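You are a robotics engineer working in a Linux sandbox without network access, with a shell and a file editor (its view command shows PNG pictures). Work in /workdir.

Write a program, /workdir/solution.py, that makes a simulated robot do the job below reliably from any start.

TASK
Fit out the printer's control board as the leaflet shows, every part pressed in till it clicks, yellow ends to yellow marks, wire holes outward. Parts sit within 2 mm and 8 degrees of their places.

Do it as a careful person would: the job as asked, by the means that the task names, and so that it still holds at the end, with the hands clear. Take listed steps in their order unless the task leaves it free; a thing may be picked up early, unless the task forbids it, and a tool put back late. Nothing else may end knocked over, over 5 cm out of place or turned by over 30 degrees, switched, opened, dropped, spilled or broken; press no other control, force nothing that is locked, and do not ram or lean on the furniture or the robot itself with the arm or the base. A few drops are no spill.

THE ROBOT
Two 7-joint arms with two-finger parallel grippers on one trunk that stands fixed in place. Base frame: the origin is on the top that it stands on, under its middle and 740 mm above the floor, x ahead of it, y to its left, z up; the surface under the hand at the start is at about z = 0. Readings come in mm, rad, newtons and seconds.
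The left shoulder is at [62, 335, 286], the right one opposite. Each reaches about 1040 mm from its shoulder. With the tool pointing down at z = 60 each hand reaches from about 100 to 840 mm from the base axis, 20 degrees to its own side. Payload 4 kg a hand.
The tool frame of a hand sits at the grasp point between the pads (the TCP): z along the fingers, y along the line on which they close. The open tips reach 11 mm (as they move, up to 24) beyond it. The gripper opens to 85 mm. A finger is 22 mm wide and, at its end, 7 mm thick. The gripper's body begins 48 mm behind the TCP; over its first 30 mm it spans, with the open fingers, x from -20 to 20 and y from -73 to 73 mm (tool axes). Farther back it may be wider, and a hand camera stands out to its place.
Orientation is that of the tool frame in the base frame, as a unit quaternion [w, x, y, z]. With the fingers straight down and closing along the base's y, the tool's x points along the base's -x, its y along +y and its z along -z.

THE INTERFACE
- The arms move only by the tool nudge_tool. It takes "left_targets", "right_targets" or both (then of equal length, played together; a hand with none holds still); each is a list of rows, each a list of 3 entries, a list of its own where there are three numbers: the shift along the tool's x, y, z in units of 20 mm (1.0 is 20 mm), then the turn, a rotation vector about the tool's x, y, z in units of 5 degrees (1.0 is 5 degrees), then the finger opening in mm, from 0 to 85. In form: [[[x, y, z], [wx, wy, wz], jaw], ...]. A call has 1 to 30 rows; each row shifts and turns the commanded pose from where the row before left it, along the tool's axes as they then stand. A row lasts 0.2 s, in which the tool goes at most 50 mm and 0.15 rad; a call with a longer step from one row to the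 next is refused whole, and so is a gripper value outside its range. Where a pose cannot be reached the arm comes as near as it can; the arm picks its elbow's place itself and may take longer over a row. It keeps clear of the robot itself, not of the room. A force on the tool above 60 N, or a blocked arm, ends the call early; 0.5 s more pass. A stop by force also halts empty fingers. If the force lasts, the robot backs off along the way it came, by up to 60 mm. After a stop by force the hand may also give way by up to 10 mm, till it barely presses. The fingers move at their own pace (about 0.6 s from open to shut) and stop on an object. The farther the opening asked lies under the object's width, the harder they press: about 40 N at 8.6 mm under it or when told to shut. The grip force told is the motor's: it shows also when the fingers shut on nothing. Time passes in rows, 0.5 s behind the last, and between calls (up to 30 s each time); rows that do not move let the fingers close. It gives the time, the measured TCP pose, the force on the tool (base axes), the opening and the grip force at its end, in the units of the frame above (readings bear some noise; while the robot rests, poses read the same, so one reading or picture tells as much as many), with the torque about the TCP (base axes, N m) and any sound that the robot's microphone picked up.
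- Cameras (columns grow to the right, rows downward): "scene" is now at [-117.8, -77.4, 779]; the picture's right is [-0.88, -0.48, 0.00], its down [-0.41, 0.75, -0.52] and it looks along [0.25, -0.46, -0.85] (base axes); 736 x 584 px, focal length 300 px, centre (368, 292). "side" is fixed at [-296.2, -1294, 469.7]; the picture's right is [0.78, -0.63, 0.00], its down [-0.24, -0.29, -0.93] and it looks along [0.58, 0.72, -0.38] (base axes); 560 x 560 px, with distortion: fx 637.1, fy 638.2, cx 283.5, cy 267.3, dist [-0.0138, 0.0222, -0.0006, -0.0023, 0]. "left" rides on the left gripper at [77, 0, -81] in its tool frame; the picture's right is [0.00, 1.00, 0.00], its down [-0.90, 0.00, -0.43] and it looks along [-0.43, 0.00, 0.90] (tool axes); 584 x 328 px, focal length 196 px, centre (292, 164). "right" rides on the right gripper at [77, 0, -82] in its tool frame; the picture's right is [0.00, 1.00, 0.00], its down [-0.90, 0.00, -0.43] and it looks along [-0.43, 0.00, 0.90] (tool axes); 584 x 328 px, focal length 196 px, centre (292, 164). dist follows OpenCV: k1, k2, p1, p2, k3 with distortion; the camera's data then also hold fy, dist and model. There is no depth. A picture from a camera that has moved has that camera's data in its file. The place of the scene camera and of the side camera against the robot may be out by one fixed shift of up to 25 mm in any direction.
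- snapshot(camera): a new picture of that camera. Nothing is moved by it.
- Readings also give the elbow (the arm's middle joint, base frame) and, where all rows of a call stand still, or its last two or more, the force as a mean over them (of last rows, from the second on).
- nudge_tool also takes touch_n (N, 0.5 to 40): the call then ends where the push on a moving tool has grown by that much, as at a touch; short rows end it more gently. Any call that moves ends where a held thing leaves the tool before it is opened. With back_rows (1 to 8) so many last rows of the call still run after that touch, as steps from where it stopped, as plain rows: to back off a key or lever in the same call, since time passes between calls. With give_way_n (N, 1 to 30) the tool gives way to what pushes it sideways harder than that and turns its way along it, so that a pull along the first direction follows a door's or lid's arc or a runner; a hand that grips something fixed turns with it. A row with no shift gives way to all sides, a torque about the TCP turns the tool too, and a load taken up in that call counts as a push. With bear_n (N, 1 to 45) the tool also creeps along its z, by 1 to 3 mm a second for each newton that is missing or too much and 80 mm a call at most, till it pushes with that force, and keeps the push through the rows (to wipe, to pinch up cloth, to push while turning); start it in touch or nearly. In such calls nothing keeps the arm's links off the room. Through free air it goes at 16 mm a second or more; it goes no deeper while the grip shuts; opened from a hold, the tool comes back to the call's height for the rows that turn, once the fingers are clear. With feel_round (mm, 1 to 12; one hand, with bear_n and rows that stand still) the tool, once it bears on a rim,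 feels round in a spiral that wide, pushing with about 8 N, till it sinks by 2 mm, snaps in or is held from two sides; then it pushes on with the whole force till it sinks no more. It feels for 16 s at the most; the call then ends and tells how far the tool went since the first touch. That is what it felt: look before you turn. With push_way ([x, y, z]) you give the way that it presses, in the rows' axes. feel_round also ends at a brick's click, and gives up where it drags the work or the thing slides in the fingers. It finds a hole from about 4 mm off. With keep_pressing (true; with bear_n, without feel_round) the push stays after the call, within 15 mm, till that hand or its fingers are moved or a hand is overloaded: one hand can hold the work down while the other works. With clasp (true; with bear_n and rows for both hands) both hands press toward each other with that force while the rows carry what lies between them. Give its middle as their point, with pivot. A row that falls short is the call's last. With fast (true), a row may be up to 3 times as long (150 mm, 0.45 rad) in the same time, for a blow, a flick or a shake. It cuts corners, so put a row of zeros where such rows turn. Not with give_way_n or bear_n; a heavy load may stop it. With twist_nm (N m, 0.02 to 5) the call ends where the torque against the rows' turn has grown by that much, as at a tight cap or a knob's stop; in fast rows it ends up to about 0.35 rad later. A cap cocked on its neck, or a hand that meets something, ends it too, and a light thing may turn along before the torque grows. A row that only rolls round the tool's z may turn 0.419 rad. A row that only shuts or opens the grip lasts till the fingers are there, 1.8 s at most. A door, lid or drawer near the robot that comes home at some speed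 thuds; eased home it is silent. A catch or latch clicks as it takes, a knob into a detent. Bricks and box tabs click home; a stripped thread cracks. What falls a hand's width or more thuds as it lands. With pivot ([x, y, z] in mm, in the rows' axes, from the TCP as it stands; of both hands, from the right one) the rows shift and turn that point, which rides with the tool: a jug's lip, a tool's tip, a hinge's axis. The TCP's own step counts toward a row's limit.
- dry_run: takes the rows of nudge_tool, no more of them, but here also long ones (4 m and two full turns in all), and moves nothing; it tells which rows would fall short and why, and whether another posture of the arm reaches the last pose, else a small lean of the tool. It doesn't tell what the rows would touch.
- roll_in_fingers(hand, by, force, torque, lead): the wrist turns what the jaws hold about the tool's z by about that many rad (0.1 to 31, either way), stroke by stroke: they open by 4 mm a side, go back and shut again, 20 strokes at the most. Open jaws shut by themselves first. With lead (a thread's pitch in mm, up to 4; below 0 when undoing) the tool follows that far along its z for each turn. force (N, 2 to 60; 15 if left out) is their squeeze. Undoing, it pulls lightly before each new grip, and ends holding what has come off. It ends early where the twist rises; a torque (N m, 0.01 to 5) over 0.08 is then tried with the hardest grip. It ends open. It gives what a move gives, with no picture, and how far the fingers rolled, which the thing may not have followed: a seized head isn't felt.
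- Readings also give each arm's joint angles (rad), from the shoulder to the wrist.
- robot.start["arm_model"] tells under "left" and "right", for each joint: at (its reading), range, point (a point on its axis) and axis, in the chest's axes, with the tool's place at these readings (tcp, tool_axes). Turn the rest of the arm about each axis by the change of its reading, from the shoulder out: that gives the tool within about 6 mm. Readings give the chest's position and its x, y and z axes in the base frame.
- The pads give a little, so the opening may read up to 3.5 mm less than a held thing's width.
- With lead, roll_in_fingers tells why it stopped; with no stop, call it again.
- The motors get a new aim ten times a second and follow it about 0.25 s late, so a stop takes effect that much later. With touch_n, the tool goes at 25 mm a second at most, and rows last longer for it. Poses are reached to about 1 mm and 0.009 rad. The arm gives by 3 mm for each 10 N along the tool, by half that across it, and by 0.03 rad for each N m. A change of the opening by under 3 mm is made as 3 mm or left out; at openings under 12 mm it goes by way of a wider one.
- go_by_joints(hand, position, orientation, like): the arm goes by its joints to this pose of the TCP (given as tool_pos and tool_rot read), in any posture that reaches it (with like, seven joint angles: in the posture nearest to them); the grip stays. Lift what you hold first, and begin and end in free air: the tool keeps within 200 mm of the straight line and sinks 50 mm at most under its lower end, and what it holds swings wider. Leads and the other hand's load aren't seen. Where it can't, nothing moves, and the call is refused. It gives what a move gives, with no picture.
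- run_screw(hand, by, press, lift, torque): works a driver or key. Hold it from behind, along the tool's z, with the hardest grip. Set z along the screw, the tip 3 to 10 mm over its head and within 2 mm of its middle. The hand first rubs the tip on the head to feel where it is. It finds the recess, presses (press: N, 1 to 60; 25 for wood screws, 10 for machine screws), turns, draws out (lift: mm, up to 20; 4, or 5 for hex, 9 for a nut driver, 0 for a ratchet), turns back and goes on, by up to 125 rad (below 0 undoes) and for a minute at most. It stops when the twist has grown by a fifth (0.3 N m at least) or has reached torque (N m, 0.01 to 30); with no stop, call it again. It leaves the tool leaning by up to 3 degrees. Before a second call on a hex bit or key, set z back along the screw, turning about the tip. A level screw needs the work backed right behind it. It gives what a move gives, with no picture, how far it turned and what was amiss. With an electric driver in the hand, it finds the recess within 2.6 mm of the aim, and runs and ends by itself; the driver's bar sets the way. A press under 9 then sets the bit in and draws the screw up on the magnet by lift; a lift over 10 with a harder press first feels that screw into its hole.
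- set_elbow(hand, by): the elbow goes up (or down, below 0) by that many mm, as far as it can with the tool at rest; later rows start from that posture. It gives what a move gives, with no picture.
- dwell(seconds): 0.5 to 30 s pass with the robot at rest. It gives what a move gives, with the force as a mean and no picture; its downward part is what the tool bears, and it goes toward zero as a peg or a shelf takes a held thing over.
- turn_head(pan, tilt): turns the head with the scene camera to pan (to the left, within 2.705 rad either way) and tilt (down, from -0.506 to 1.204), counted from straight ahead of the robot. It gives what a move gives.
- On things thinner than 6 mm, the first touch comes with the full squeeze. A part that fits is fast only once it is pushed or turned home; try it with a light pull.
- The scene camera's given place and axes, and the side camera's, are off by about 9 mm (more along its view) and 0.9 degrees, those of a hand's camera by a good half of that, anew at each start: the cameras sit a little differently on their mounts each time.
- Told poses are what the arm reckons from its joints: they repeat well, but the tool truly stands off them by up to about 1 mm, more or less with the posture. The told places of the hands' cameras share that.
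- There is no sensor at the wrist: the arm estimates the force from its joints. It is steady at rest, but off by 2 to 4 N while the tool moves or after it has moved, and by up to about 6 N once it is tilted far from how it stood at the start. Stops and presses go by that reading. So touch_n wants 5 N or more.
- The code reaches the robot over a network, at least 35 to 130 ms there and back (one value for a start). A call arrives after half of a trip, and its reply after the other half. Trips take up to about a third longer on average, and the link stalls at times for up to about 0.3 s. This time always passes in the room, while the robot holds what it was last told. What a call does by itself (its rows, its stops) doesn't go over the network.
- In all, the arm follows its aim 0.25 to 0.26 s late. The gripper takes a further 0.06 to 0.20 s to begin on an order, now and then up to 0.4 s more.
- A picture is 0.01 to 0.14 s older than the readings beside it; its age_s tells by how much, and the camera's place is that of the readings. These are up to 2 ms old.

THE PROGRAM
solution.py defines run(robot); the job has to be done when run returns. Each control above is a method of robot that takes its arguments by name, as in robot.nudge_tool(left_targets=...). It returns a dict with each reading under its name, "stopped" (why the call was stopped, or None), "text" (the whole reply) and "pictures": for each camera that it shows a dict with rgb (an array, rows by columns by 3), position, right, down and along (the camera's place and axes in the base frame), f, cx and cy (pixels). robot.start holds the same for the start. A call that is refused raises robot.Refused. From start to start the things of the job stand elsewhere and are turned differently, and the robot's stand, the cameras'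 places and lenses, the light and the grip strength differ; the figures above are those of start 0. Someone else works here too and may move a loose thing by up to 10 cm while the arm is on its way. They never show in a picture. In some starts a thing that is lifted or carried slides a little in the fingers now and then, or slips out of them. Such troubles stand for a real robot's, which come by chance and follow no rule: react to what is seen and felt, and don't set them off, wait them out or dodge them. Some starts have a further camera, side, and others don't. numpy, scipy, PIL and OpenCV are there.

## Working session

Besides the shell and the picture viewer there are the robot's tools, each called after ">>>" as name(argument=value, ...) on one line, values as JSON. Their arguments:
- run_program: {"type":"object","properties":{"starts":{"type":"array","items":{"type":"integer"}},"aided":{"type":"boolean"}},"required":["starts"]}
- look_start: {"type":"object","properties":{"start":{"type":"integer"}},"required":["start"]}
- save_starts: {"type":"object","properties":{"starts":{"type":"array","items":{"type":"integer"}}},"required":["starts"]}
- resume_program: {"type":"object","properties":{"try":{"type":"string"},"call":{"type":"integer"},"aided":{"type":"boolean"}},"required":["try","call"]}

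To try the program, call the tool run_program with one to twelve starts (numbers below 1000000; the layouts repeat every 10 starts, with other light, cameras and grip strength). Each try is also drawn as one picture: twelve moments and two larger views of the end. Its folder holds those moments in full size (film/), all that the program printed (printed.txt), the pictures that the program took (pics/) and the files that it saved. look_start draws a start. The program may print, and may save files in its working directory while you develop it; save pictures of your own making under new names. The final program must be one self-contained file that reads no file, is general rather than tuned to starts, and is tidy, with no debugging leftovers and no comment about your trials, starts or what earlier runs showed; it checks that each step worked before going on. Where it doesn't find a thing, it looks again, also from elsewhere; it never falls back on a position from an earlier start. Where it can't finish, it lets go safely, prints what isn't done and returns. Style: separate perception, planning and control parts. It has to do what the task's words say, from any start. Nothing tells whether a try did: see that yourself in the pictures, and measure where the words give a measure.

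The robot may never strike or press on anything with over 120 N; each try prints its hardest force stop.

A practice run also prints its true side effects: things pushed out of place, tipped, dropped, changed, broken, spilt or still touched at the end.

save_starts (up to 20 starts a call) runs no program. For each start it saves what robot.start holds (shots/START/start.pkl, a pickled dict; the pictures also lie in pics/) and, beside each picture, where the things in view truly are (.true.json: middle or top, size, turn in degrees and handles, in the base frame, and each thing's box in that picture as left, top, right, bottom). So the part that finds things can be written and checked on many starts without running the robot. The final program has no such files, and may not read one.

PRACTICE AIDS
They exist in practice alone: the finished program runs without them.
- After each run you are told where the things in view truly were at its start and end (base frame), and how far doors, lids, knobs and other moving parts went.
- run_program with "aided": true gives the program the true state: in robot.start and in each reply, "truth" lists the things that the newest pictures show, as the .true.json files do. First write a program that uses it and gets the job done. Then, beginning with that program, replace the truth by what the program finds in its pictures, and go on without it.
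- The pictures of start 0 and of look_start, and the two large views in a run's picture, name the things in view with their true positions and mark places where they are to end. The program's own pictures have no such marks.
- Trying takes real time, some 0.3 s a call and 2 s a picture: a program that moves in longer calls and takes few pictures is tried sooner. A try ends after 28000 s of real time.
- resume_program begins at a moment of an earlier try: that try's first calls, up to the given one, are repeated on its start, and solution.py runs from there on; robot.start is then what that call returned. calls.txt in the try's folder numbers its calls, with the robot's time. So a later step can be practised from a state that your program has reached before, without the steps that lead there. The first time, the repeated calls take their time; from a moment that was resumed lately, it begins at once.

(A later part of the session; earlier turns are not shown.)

```bash
cd /workdir && cat src/f_plan.py; cat dev/hook.py dev/extra.py dev/load.py
```

```text
# ======================================================================================
# Planning: the arms, the room they move in, and ways through it
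# ======================================================================================

HANDS = ('left', 'right')
PAD_WIDTH, PAD_LENGTH, PAD_THICK = 22.0, 37.5, 7.0
CLUTTER_TOP = 62.0
HEAD_POST = np.array([(0, 0, 20, 58)] + [(x, 0, 88, 40) for x in (-90, -60, -30, 0, 25, 48)]
                     + [(0, 0, z, 27) for z in range(115, 800, 30)], float)


def finger_balls(gap):
    """One finger with its links as balls (x, y, z, radius) in the tool frame."""
    y, z = gap / 2, tip_reach(gap)
    across = np.linspace(-11, 11, 7)
    balls = [(x, y + dy, z, 0) for x in across for dy in (0.8, PAD_THICK)]
    balls += [(x, y + dy, z - back, 0) for x in (-11, 11) for dy in (0.8, PAD_THICK) for back in (5, 10, 16, 23, 30, 37)]
    for side in (-1, 1):
        balls += [(5 * side, y + 7, z - 24, 6), (6 * side, y + 11, z - 34, 7), (12 * side, y + 7.5, z - 46, 8),
                  (9 * side, y + 25, z - 51, 8), (9 * side, 52 + y / 4, -62, 11), (9 * side, 50, -85, 14)]
    return np.array(balls)


def hand_balls(gap):
    finger = finger_balls(gap)
    body = [(0, y, -69, 22) for y in (-24, 0, 24)] + [(0, 0, z, 43) for z in (-112, -145)]
    body += [(x, y, z, 13) for x, z in ((88, -84), (68, -95)) for y in (-11, 11)] + [(48, 0, -112, 16)]
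    body += [(52, y, -166, 22) for y in (-26, 0, 26)] + [(0, 0, z, 45) for z in (-185, -225, -265, -309)]
    return np.vstack([finger, finger * (1, -1, 1, 1), body])


def placed(balls, at):
    """Balls carried by one pose or by a stack of poses."""
    centres = balls[:, :3] @ np.swapaxes(at[..., :3, :3], -1, -2) + at[..., None, :3, 3]
    return np.concatenate([centres, np.broadcast_to(balls[:, 3:], centres.shape[:-1] + (1,))], -1)


class Solids:
    """Turned boxes, for asking how far balls keep clear of them."""

    def __init__(self, items=()):
        self.items = list(items)
        self.to_box = np.array([inverse(at) for at, _ in self.items], np.float32).reshape(-1, 4, 4)
        self.half = np.array([half for _, half in self.items], np.float32).reshape(-1, 3)

    def __add__(self, other):
        return Solids(self.items + other.items)

    @staticmethod
    def block(low, high, at=np.eye(4)):
        low, high = np.asarray(low, float), np.asarray(high, float)
        return Solids([(at @ shift((low + high) / 2), (high - low) / 2)])

    @staticmethod
    def of(shape, at):
        return Solids((at @ shift((low + high) / 2), (high - low) / 2)
                      for low, high in zip(shape.low, shape.high) if min(high - low) > 0.8)

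    def corners(self):
        return np.array([apply(at, (2 * CORNER_BITS - 1) * half) for at, half in self.items]).reshape(-1, 8, 3)

    def near(self, point, distance):
        if not self.items:
            return self
        return Solids(itertools.compress(self.items, self._distances(np.array([point]), slice(None))[0] < distance))

    def _distances(self, points, which):
        to_box = self.to_box[which]
        local = (points.astype(np.float32) @ to_box[:, :3, :3].reshape(-1, 3).T).reshape(len(points), -1, 3)
        out = np.abs(local + to_box[:, :3, 3]) - self.half[which]
        x, y, z = np.moveaxis(out, -1, 0)
        inside = np.minimum(np.maximum(np.maximum(x, y), z), 0)
        return np.sqrt(np.maximum(x, 0) ** 2 + np.maximum(y, 0) ** 2 + np.maximum(z, 0) ** 2) + inside

    def clearance(self, balls, enough=40.0):
        """For each ball the gap to the nearest box, up to `enough`."""
        flat = balls.reshape(-1, 4)
        out = np.full(len(flat), enough)
        if self.items and len(flat):
            middle = (flat[:, :3].min(0) + flat[:, :3].max(0)) / 2
            span = (np.linalg.norm(flat[:, :3] - middle, axis=1) + flat[:, 3]).max()
            near = self._distances(middle[None], slice(None))[0] < span + enough
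            for i in range(0, len(flat) if near.any() else 0, 4000):
                part = flat[i:i + 4000]
                out[i:i + 4000] = np.minimum(self._distances(part[:, :3], near).min(1) - part[:, 3], enough)
        return out.reshape(balls.shape[:-1])


def ball_gaps(a, b):
    """Least gap between the sets of balls a[..., n, 4] and b[..., m, 4]."""
    d = a[..., :, None, :3] - b[..., None, :, :3]
    return (np.sqrt((d * d).sum(-1)) - a[..., :, None, 3] - b[..., None, :, 3]).min((-1, -2))


class Chain:
    """Kinematics of one arm, from the robot's own model of it."""

    SWIVELS = np.radians([-70, -50, -32, -15, 0, 15, 32, 50, 70])

    def __init__(self, model, chest):
        points = np.vstack([model['point'], model['tcp']]).astype(float)
        axes, tool = np.array(model['axis'], float), np.array(model['tool_axes']).T
        for i, angle in enumerate(model['at']):
            rot = Rotation.from_rotvec(-unit(axes[i]) * angle).as_matrix()
            points[i + 1:] = (points[i + 1:] - points[i]) @ rot.T + points[i]
            axes[i + 1:], tool = axes[i + 1:] @ rot.T, rot @ tool
        self.points, self.axes, self.tool = points + chest, np.round(axes), np.round(tool)
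        self.limits = np.array(model['range'])
        self.shoulder = np.r_[self.points[0, :2], self.points[1, 2]]
        self.upper, self.fore, self.wrist = np.diff(self.points[1::2, 2])
        self.column = np.array([(*self.shoulder[:2], z, 47) for z in range(0, 150, 21)]
                               + [(*self.shoulder[:2], z, 58) for z in (185, 235, 286)], float)
        self._cross = [np.cross(np.eye(3), axis) for axis in self.axes]

    def forward(self, q):
        """Joint points, joint axes and tool poses for a stack of postures."""
        q = np.atleast_2d(q)
        rot, points, axes = np.tile(np.eye(3), (len(q), 1, 1)), [np.tile(self.points[0], (len(q), 1))], []
        for i, k in enumerate(self._cross):
            axes.append(rot @ self.axes[i])
            rot = rot @ (np.eye(3) + np.sin(q[:, i, None, None]) * k + (1 - np.cos(q[:, i, None, None])) * (k @ k))
            points.append(points[-1] + rot @ (self.points[i + 1] - self.points[i]))
        tools = np.tile(np.eye(4), (len(q), 1, 1))
        tools[:, :3, :3], tools[:, :3, 3] = rot @ self.tool, points[-1]
        return np.stack(points, 1), np.stack(axes, 1), tools

    def refine(self, q, goal, rounds=3):
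        """Nearby postures that reach the goal, and which of them do."""
        q = np.atleast_2d(q)
        for i in range(rounds + 1):
            points, axes, tools = self.forward(q)
            spin = goal[..., :3, :3] @ np.swapaxes(tools[:, :3, :3], 1, 2)
            miss = np.c_[(goal[..., :3, 3] - points[:, 7]) / 300, Rotation.from_matrix(spin).as_rotvec()]
            if i < rounds:
                j = np.concatenate([np.cross(axes, points[:, 7:] - points[:, :7]) / 300, axes], 2)
                q = q + (j @ np.linalg.solve(np.swapaxes(j, 1, 2) @ j + 1e-4 * np.eye(6), miss[..., None]))[..., 0]
        return q, np.abs(miss).max(1) < 0.004

    def slack(self, q):
        """Distance of each posture from the nearest joint limit, or from a stretched elbow."""
        return np.minimum(np.minimum(q - self.limits[:, 0], self.limits[:, 1] - q).min(-1), q[..., 3] - 0.2)

    def wrist_slack(self, tools):
        """How far the wrist stays inside its range of distances from the shoulder."""
        d = np.linalg.norm(tools[..., :3, 3] - self.wrist * tools[..., :3, 2] - self.shoulder, axis=-1)
        return np.minimum(d - 264, self.upper + self.fore - 12 - d)

    def in_range(self, points):
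        return np.abs(np.linalg.norm(points[:, :2] - self.shoulder[:2], axis=1) - 410) < 290

    def postures(self, goal):
        """Elbow-up postures for a tool pose."""
        if self.wrist_slack(goal) < 0:
            return np.zeros((0, 7))
        line = goal[:3, 3] - self.wrist * goal[:3, 2] - self.shoulder
        d, n = np.linalg.norm(line), unit(line)
        up = unit(EZ - n[2] * n)
        along = (self.upper ** 2 - self.fore ** 2 + d * d) / (2 * d)
        elbow = along * n + np.sqrt(self.upper ** 2 - along ** 2) * (
            np.cos(self.SWIVELS)[:, None] * up + np.sin(self.SWIVELS)[:, None] * np.cross(n, up))
        upper, fore = elbow / self.upper, (line - elbow) / self.fore
        hinge = np.cross(upper, fore)
        hinge /= np.linalg.norm(hinge, axis=1, keepdims=True)
        shoulder, forearm = (np.stack([np.cross(hinge, z), hinge, z], 2) for z in (upper, fore))
        wrist = np.swapaxes(forearm, 1, 2) @ goal[:3, :3] @ self.tool.T

        def zyz(m, s):
            return np.c_[np.arctan2(s * m[:, 1, 2], s * m[:, 0, 2]), s * np.arccos(np.clip(m[:, 2, 2], -1, 1)),
                         np.arctan2(s * m[:, 2, 1], -s * m[:, 2, 0])]
        bend = np.arccos((upper * fore).sum(1))
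        q = np.vstack([np.c_[zyz(shoulder, a), bend, zyz(wrist, b)] for a in (1, -1) for b in (1, -1)])
        q = q * self.axes.sum(1)
        q = q[(self.slack(q) > 0) & (np.abs(q[:, 2]) < 2.0)]
        if len(q):
            q, reached = self.refine(q, goal)
            q = q[reached & (self.slack(q) > 0.05)]
        return q

    def split(self, start, goal):
        """Postures on the straight way in joint space, between which the tool strays little."""
        q = np.linspace(start, goal, 9)
        at = self.forward(q)[0][:, 7]
        stray = np.linalg.norm(at - np.linspace(at[0], at[-1], 9), axis=1).max()
        if stray < 110 and at[:, 2].min() > at[[0, -1], 2].min() - 25 and np.abs(goal - start).max() < 2.6:
            return [goal]
        via = max(q[[4, 3, 5]], key=lambda posture: min(self.bend(posture), 0.2))
        return self.split(start, via) + self.split(via, goal)

    @staticmethod
    def bend(q):
        """How far shoulder and wrist are from straight, where a pose no longer tells the posture."""
        return np.minimum(np.abs(q[..., 1]), np.abs(q[..., 5]))

    def link_balls(self, points):
        """Upper arm and forearm as balls, for a stack of joint points."""
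        balls = [np.c_[points[:, a] + s * (points[:, b] - points[:, a]), np.full(len(points), r)]
                 for a, b, s, r in [(1, 3, s, 54) for s in (.25, .42, .6, .8)] + [(1, 3, 1, 66)]
                 + [(3, 5, s, 50) for s in (.2, .4, .6, .8)] + [(3, 5, 1, 58)]]
        return np.stack(balls, 1)


class Motion:
    """Ways for one arm past the furniture, the things on the bench, the robot's body and the other arm."""

    random = np.random.default_rng(0)

    def __init__(self, chain, furniture, clutter, other_arm, gap, load=None):
        self.chain, self.furniture, self.clutter, self.other = chain, furniture, clutter, other_arm
        hand = hand_balls(gap)
        tips = np.array([(x, s * (gap / 2 + 3.5), tip_reach(gap) - back, 8)
                         for x in (-6, 6) for s in (-1, 1) for back in (4, 16, 30)])
        self.hand = np.vstack([hand[hand[:, 3] > 7], tips] + ([] if load is None else [load]))

    def arm_room(self, q):
        """Least gap of the upper arm and forearm to anything."""
        points, _, tools = self.chain.forward(q)
        links = self.chain.link_balls(points)
        hand = placed(self.hand[self.hand[:, 2] > -250], tools)
        return np.min([self.furniture.clearance(links).min(1), (links[..., 2] - links[..., 3]).min(1) - 50,
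                       ball_gaps(links, self.other), ball_gaps(links[:, 6:], self.chain.column),
                       ball_gaps(hand, links[:, :3])], axis=0)

    def hand_room(self, tools, low=False):
        """Least gap of the hand; unless it works `low`, it has to stay above all that lies on the bench."""
        hand = placed(self.hand, np.asarray(tools))
        height = (hand[..., 2] - hand[..., 3]).min(1)
        below = np.minimum(height, self.clutter.clearance(hand).min(1)) if low else height - CLUTTER_TOP
        return np.min([self.furniture.clearance(hand).min(1), ball_gaps(hand, self.other),
                       ball_gaps(hand, self.chain.column), below], axis=0)

    def room(self, q):
        return np.minimum(self.arm_room(q), self.hand_room(self.chain.forward(q)[2]))

    def ranked(self, goal, q_now, margin=10):
        """Postures for a pose, the best first."""
        q = self.chain.postures(goal)
        if not len(q):
            return q
        room = self.arm_room(q)
        cost = (0.25 * np.abs(q - q_now).sum(1) - self.chain.forward(q)[0][:, 3, 2] / 80 - room / 40
                + 10 * np.maximum(0, 0.35 - self.chain.slack(q)) + 4 * np.maximum(0, 0.35 - self.chain.bend(q)))
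        return q[np.argsort(cost)][room[np.argsort(cost)] > margin]

    def follow(self, q, tools):
        """The posture at the end of a list of tool poses, or None where the arm can't keep up."""
        out, least = [q], min(0.03, self.chain.slack(q) - 0.03)
        for tool in tools:
            q, reached = self.chain.refine(q, tool)
            if not reached[0] or self.chain.slack(q)[0] < least or np.abs(q[0] - out[-1]).max() > 0.6:
                return None
            out.append(q[0])
        return out[-1] if self.arm_room(np.array(out[1:])).min() > 3 else None

    def line_free(self, a, b, margin=10):
        """Whether the hand can go straight from a to b, never much nearer to things than at its ends."""
        tools = np.array([a] + straight(a, b, 8))
        room = self.hand_room(tools, low=True)
        away = 2.5 * np.arange(len(tools))
        need = np.minimum(margin, np.minimum(room[0] - 1.5 + away, room[-1] - 1.5 + away[::-1]))
        return bool((room >= need).all())

    def way_out(self, tool, q):
        """A pose above the clutter that the hand reaches in a straight line, with its posture."""
        if self.hand_room([tool])[0] > 18:
            return tool, q
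        ways = [EZ, unit(EZ - tool[:3, 2]), -tool[:3, 2]]
        ways += [unit(EZ + slope * turn(EZ, a)[:3, 0]) for slope in (0.5, 1.5) for a in range(0, 360, 45)]
        lengths = np.arange(10, 190, 10)
        for need in (22, 12):
            for way in ways:
                ends = np.array([shift(way * length) @ tool for length in lengths])
                free = ends[self.hand_room(ends) > need]
                if len(free) and self.line_free(tool, free[0]):
                    end = self.follow(q, straight(tool, free[0]))
                    if end is not None:
                        return free[0], end
        return None

    def plan(self, tool, q, goal):
        """Legs from here to the goal: ('line', pose) or ('swing', postures). None if there is no way."""
        mm, degrees = apart(tool, goal)
        if mm < 280 and degrees < 50 and self.line_free(tool, goal):
            end = self.follow(q, straight(tool, goal))
            if end is not None and (self.chain.slack(end) > 0.15 or mm + degrees < 40):
                return [('line', goal)]
        leave = self.way_out(tool, q)
        for posture in self.ranked(goal, q)[:6] if leave else ():
            arrive = self.way_out(goal, posture)
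            route = arrive and self.route(leave[1], arrive[1])
            if route:
                return [('line', leave[0])] * (leave[0] is not tool) + [('swing', route), ('line', goal)]
        return None

    def _open(self, a, b, needs):
        """Whether the straight way between two postures is free; less room is asked near its given ends."""
        q = np.linspace(a, b, int(np.abs(b - a).max() / 0.06) + 2)
        need = np.min([room + 60 * np.abs(q - end).max(1) for end, room in needs] + [np.full(len(q), 25)], axis=0)
        return bool((self.room(q[::4]) >= need[::4]).all() and (self.room(q) >= need).all())

    def route(self, start, goal):
        """Postures from start to goal with free straight ways between them, or None."""
        needs = [(q, min(room, 25) - 8) for q, room in zip((start, goal), self.room(np.array([start, goal])))]
        if self._open(start, goal, needs):
            return [goal]
        trees = [[(start, None)], [(goal, None)]]
        for attempt in range(160):
            spread = 0.15 + attempt / 120
            q = start + self.random.uniform(0, 1) * (goal - start) + self.random.normal(0, spread, 7)
            if attempt < 4:
                q = (start + goal) / 2 - (0, 0.12 * (attempt + 1), 0, 0, 0, 0, 0)
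            q = np.clip(q, self.chain.limits[:, 0] + 0.1, self.chain.limits[:, 1] - 0.1)
            if self.chain.slack(q) < 0.05 or self.chain.bend(q) < 0.12 or self.room(q)[0] < 28:
                continue
            links = []
            for tree in trees:
                nearest = sorted(tree, key=lambda node: np.abs(node[0] - q).sum())[:2]
                parent = next((node for node in nearest if self._open(node[0], q, needs)), None)
                if parent is not None:
                    tree.append((q, parent))
                    links.append(parent)
            if len(links) == 2:
                halves = [[], []]
                for half, node in zip(halves, links):
                    while node is not None:
                        half.append(node[0])
                        node = node[1]
                return (halves[0][::-1] + [q] + halves[1])[1:]
        return None
import time,sys,traceback,builtins,resource
exec(open('/workdir/dev/store.py').read())
np.set_printoptions(precision=1,suppress=True,linewidth=200)
_F=open('log.txt','w');_T0=time.time();_S={'v':0,'d':0,'calls':0,'truth':None,'t':0}
DEG=np.r_[1,1,1,57.3,57.3,57.3]
def L(*a): builtins.print(*a,file=_F,flush=True)
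def print(*a):
    L('!!!',*a);_S['n']=_S.get('n',0)+1
    if str(a[0]).startswith(('Not fit','All parts','Stopped','real','Traceback')) or 'Error' in str(a[0]): builtins.print(*[str(x)[-400:] for x in a],flush=True)
def D(name,o):
    _S['d']+=1;n=f'd{_S["d"]:03d}_{name}';dump(n+'.pkl',o);return n
def _vn(v):
    e=_RGB.get(id(v.rgb));return e[0] if e else -1
def _who():
    f=sys._getframe(2);o=[]
    while f and len(o)<2:
        n=f.f_code.co_name
        if n not in('g','look','_look','run_rows','follow','line','_call','w','_go_by_joints','_travel','go','_go'): o.append(n)
        f=f.f_back
    return '<'.join(o)
def _truth(p):
    if not _S['truth']: return ''
    t=min(_S['truth'],key=lambda t:np.linalg.norm(np.array(t['centre'])-p));return f"TRUE {t['name']} d{np.array(t['centre'])-p} yaw{t.get('yaw')} tilt{t.get('tilt')}"
class _Robot:
    def __init__(s,r): s.r=r;s.start=r.start;s.Refused=r.Refused
    def __getattr__(s,name):
        def g(**kw):
            _S['calls']+=1
            try: r=getattr(s.r,name)(**kw)
            except s.r.Refused as e: L('    REFUSED',name,str(e)[:200]);raise
            if name=='snapshot': _S['truth']=r.get('truth');_S['pic']=r['pictures'][kw['camera']]['rgb'];return r
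            h=kw.get('hand') or ('left' if 'left_targets' in kw else 'right');rows=kw.get(h+'_targets',[]);_S['t']=r['t']
            opt={k:v for k,v in kw.items() if k in('touch_n','bear_n','feel_round')}
            odd={k:v for k,v in r.items() if k not in('pictures','text','truth','t','stopped','stops so far') and not k.startswith(('left','right','chest','head'))}
            L(f'    #{_S["calls"]} {r["t"]:.0f} {name[:2]}{len(rows) or ""} {h[0]}',np.array(r[h+'_tool_pos']),'F',np.array(r[h+'_wrist_force']),'g',r[h+'_finger_gap'],opt or '',r['stopped'] or '',odd or '',_who())
            return r
        return g
def wrap(owner,name,after):
    f=owner[name] if isinstance(owner,dict) else getattr(owner,name)
    def w(*a,**k):
        t=time.process_time();r=f(*a,**k);after(r,time.process_time()-t,*a,**k);return r
    if isinstance(owner,dict): owner[name]=w
    else: setattr(owner,name,w)
def _look(v,t,arm,balls):
    _S['v']+=1;_RGB[id(v.rgb)]=(_S['v'],weakref.ref(v.rgb));tag=_who()
    pickle.dump({**v.__dict__,'rgb':cv2.imencode('.png',_S['pic'])[1],'grey':arm.camera.grey,'free':np.packbits(v.free>0),'truth':_S['truth'],'tag':tag},open(f'v{_S["v"]:03d}.pkl','wb'))
    L(f'   view {_S["v"]} {tag}')
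wrap(Arm,'look',_look)
G=globals()
wrap(G,'calibrate',lambda r,t,*a:L('  CAL',D('cal',(a,r)),untwist(inverse(CAMERA_MOUNT)@r[0])*DEG,'board',untwist(r[1])*DEG,r[2],f'{t:.1f}s'))
def _rec(R,t,blobs,kinds,levels,leaning):
    c=apply(R[0].pose,R[0].kind.middle)
    L('  REC',D('rec',((blobs,kinds,levels,leaning),R)),[_vn(b.view) for b in blobs],'lean'*leaning,c,'up',R[0].pose[2,:3],[(r.kind.name[:8],round(float(r.explained),2),round(r.cost)) for r in R],f'{t:.1f}s',_truth(c))
wrap(G,'recognise',_rec)
def _con(r,t,kind,at,v):
    c=apply(r.pose,kind.middle);L('  CONF',D('conf',((kind,at,v),r)),_vn(v),c-apply(at,kind.middle),f'{apart(at,r.pose)[1]:.1f}deg expl {r.explained:.2f}',_truth(c))
wrap(G,'confirm',_con)
def _hand(r,t,kind,handle,held,v,board):
    d=np.r_[apply(r.pose,kind.middle)-apply(held,kind.middle),untwist(r.pose@inverse(held))[3:]]*DEG
    L('  HAND',D('hand',((kind,handle,held,v,board),r)),_vn(v),d,f'expl {r.explained:.2f} {t:.1f}s',_truth(apply(v.tool@held,kind.middle)))
wrap(G,'read_in_hand',_hand)
def _seat(r,t,kind,goal,v,board):
    L('  SEAT',D('seat',((kind,goal,v,board),r)),_vn(v),untwist(inverse(goal)@r.pose)*DEG,f'expl {r.explained:.2f}',_truth(apply(goal,kind.middle)))
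wrap(G,'read_in_seat',_seat)
wrap(G,'locate_board',lambda r,t,b,v,p,d:L('  BOARD',D('board',((b,v,p,d),r)),_vn(v),untwist(inverse(b@shift(p))@r@shift(p))*DEG,f'{t:.1f}s'))
def _mv(m,t,P):
    n=D('plan',(P.bench,P.motions,P.hand_costs,P.part,P.seat,m))
    if m is None: return L(' MOVE none',n,P.kind.name,P.part.centre,f'{t:.1f}s')
    L(' MOVE',n,P.seat.label,P.kind.name,P.part.centre,m.hand,f'h{P.kind.handles.index(m.grasp.handle)} tilt {tilt_of(m.start@m.grasp.tool):.0f}>{tilt_of(m.end@m.grasp.tool):.0f} cost {m.cost:.1f}',np.array(m.grasp.margins),'SEAT' if m.seat else m.end[:2,3],f'{t:.1f}s','pad',apply(inverse(m.grasp.tool),m.grasp.handle.middle))
wrap(MovePlanner,'next_move',_mv);wrap(MovePlanner,'move_aside',_mv)
def _plan(r,t,m,tool,q,goal):
    if r is None: L('  NOWAY',D('way',(m,tool,q,goal)),f'{t:.1f}s')
wrap(Motion,'plan',_plan)
def _sur(r,t,s):
    L(' SURVEY',D('sur',(s.bench,s.top)),[h[:2,3] for h in s.bench.holders])
    for p in s.bench.parts: k=max(p.likeness,key=p.likeness.get);L('     ',p.centre,p.size,k.name,round(p.likeness[k],2))
wrap(Scout,'survey',_sur)
wrap(Scout,'lose',lambda r,t,s,p:L('  LOST',p.centre))
_press=Arm.press
def press(s,*a,**k):
    t0=s.tool;r=_press(s,*a,**k);L('  PRESS',s.tool[:3,3]-t0[:3,3],f'{apart(t0,s.tool)[1]:.1f}deg',r.get('heard'),r['stopped']);return r
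Arm.press=press
if os.path.exists('/workdir/dev/extra.py'): exec(open('/workdir/dev/extra.py').read())
_run=run
def run(robot):
    try: _run(_Robot(robot))
    except Exception: print(traceback.format_exc()[-900:])
    print(f'real {_S.get("n",1)-1} troubles {time.time()-_T0:.0f}s cpu {time.process_time():.0f}s sim {_S["t"]:.0f}s views {_S["v"]} calls {_S["calls"]} mem {resource.getrusage(0).ru_maxrss//1024}')
wrap(Handling,'_height',lambda r,t,s,g:L('   height',np.round(r-s.kind.travel,1),'at',untwist(inverse(g)@s.arm.tool@s.held)*DEG))
_rel=Handling._release
def _r(s,o):
    if s.part.seat: L('   final',untwist(inverse(s.move.end)@s.arm.tool@s.held)*DEG)
    _rel(s,o)
Handling._release=_r
import os
os.environ["OMP_NUM_THREADS"]=os.environ["OPENBLAS_NUM_THREADS"]="1"
"""executes the src files in one namespace (development)"""
import glob,pickle,os,time
def _load(g,upto='z'):
    for f in sorted(glob.glob('/workdir/src/*.py')):
        if os.path.basename(f)[0]<=upto: exec(compile(open(f).read(),f,'exec'),g)
_load(globals())
np.set_printoptions(precision=2,suppress=True,linewidth=170)
_a=np.radians(25.5)
NOM=pose(np.array([[0,1,0],[-np.cos(_a),0,-np.sin(_a)],[-np.sin(_a),0,np.cos(_a)]]).T,(77,0,-81.5))
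def shots(run,tags=None):
    D=[pickle.load(open(f,'rb')) for f in sorted(glob.glob(f'/workdir/runs/{run}*/shot*.pkl'))]
    return [d for d in D if tags is None or d['tag'] in tags.split(',')]
def told(d):
    u,_,v=np.linalg.svd(np.c_[d['right'],d['down'],d['along']]); return pose(u@v,d['position'])
def mkview(d,corr=np.eye(4),blur=.6,grey=None):
    rgb=d['rgb'].astype('f')
    if grey is None:
        hsv=cv2.cvtColor(d['rgb'],cv2.COLOR_RGB2HSV)[:190]; m=(hsv[...,1]<45)&(hsv[...,2]>60)&(hsv[...,2]<170)
        grey=np.median(rgb[:190][m],0)
    free=np.ones(rgb.shape[:2],'f');free[190:]=0
    T=told(d)
    return View(rgb/np.float32(grey),T@corr,d['f'],np.array([d['cx']-.5,d['cy']-.5]),blur,T@inverse(NOM),d['state'][d['hand']+'_finger_gap'],d['hand'],free)
def show(cs,out,scale=4,cols=2,size=None):
    ims=[]
    for c in cs:
        im=np.hstack([c.image,c.drawn,1+c.left*c.trust[...,None]*1.5]);s=scale if size is None else size/c.image.shape[0]
        ims.append(cv2.resize((np.clip(im/2.2,0,1)**.8*255).astype('u1')[...,::-1],None,fx=s,fy=s,interpolation=cv2.INTER_CUBIC))
    tile(ims,out,cols)
def tile(ims,out,cols):
    h=max(i.shape[0] for i in ims);w=max(i.shape[1] for i in ims);rows=(len(ims)+cols-1)//cols
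    M=np.zeros((rows*h,cols*w,3),np.uint8)
    for k,i in enumerate(ims): M[k//cols*h:k//cols*h+i.shape[0],k%cols*w:k%cols*w+i.shape[1]]=i
    cv2.imwrite('/workdir/pics/'+out,M)
exec(open('/workdir/dev/store.py').read())
DEG=np.r_[1,1,1,57.3,57.3,57.3]
def pic(v): return (np.clip(v.rgb/2.2,0,1)**.8*255).astype('u1')[...,::-1]
def rundir(r): 
    a=str(r).split('.');return glob.glob(f'/workdir/runs/{int(a[0]):03d}_start'+(a[1] if a[1:] else '*'))[0]
def dd(r,n): return undump(glob.glob(f"{rundir(r)}/d{int(n):03d}_*.pkl")[0])
```

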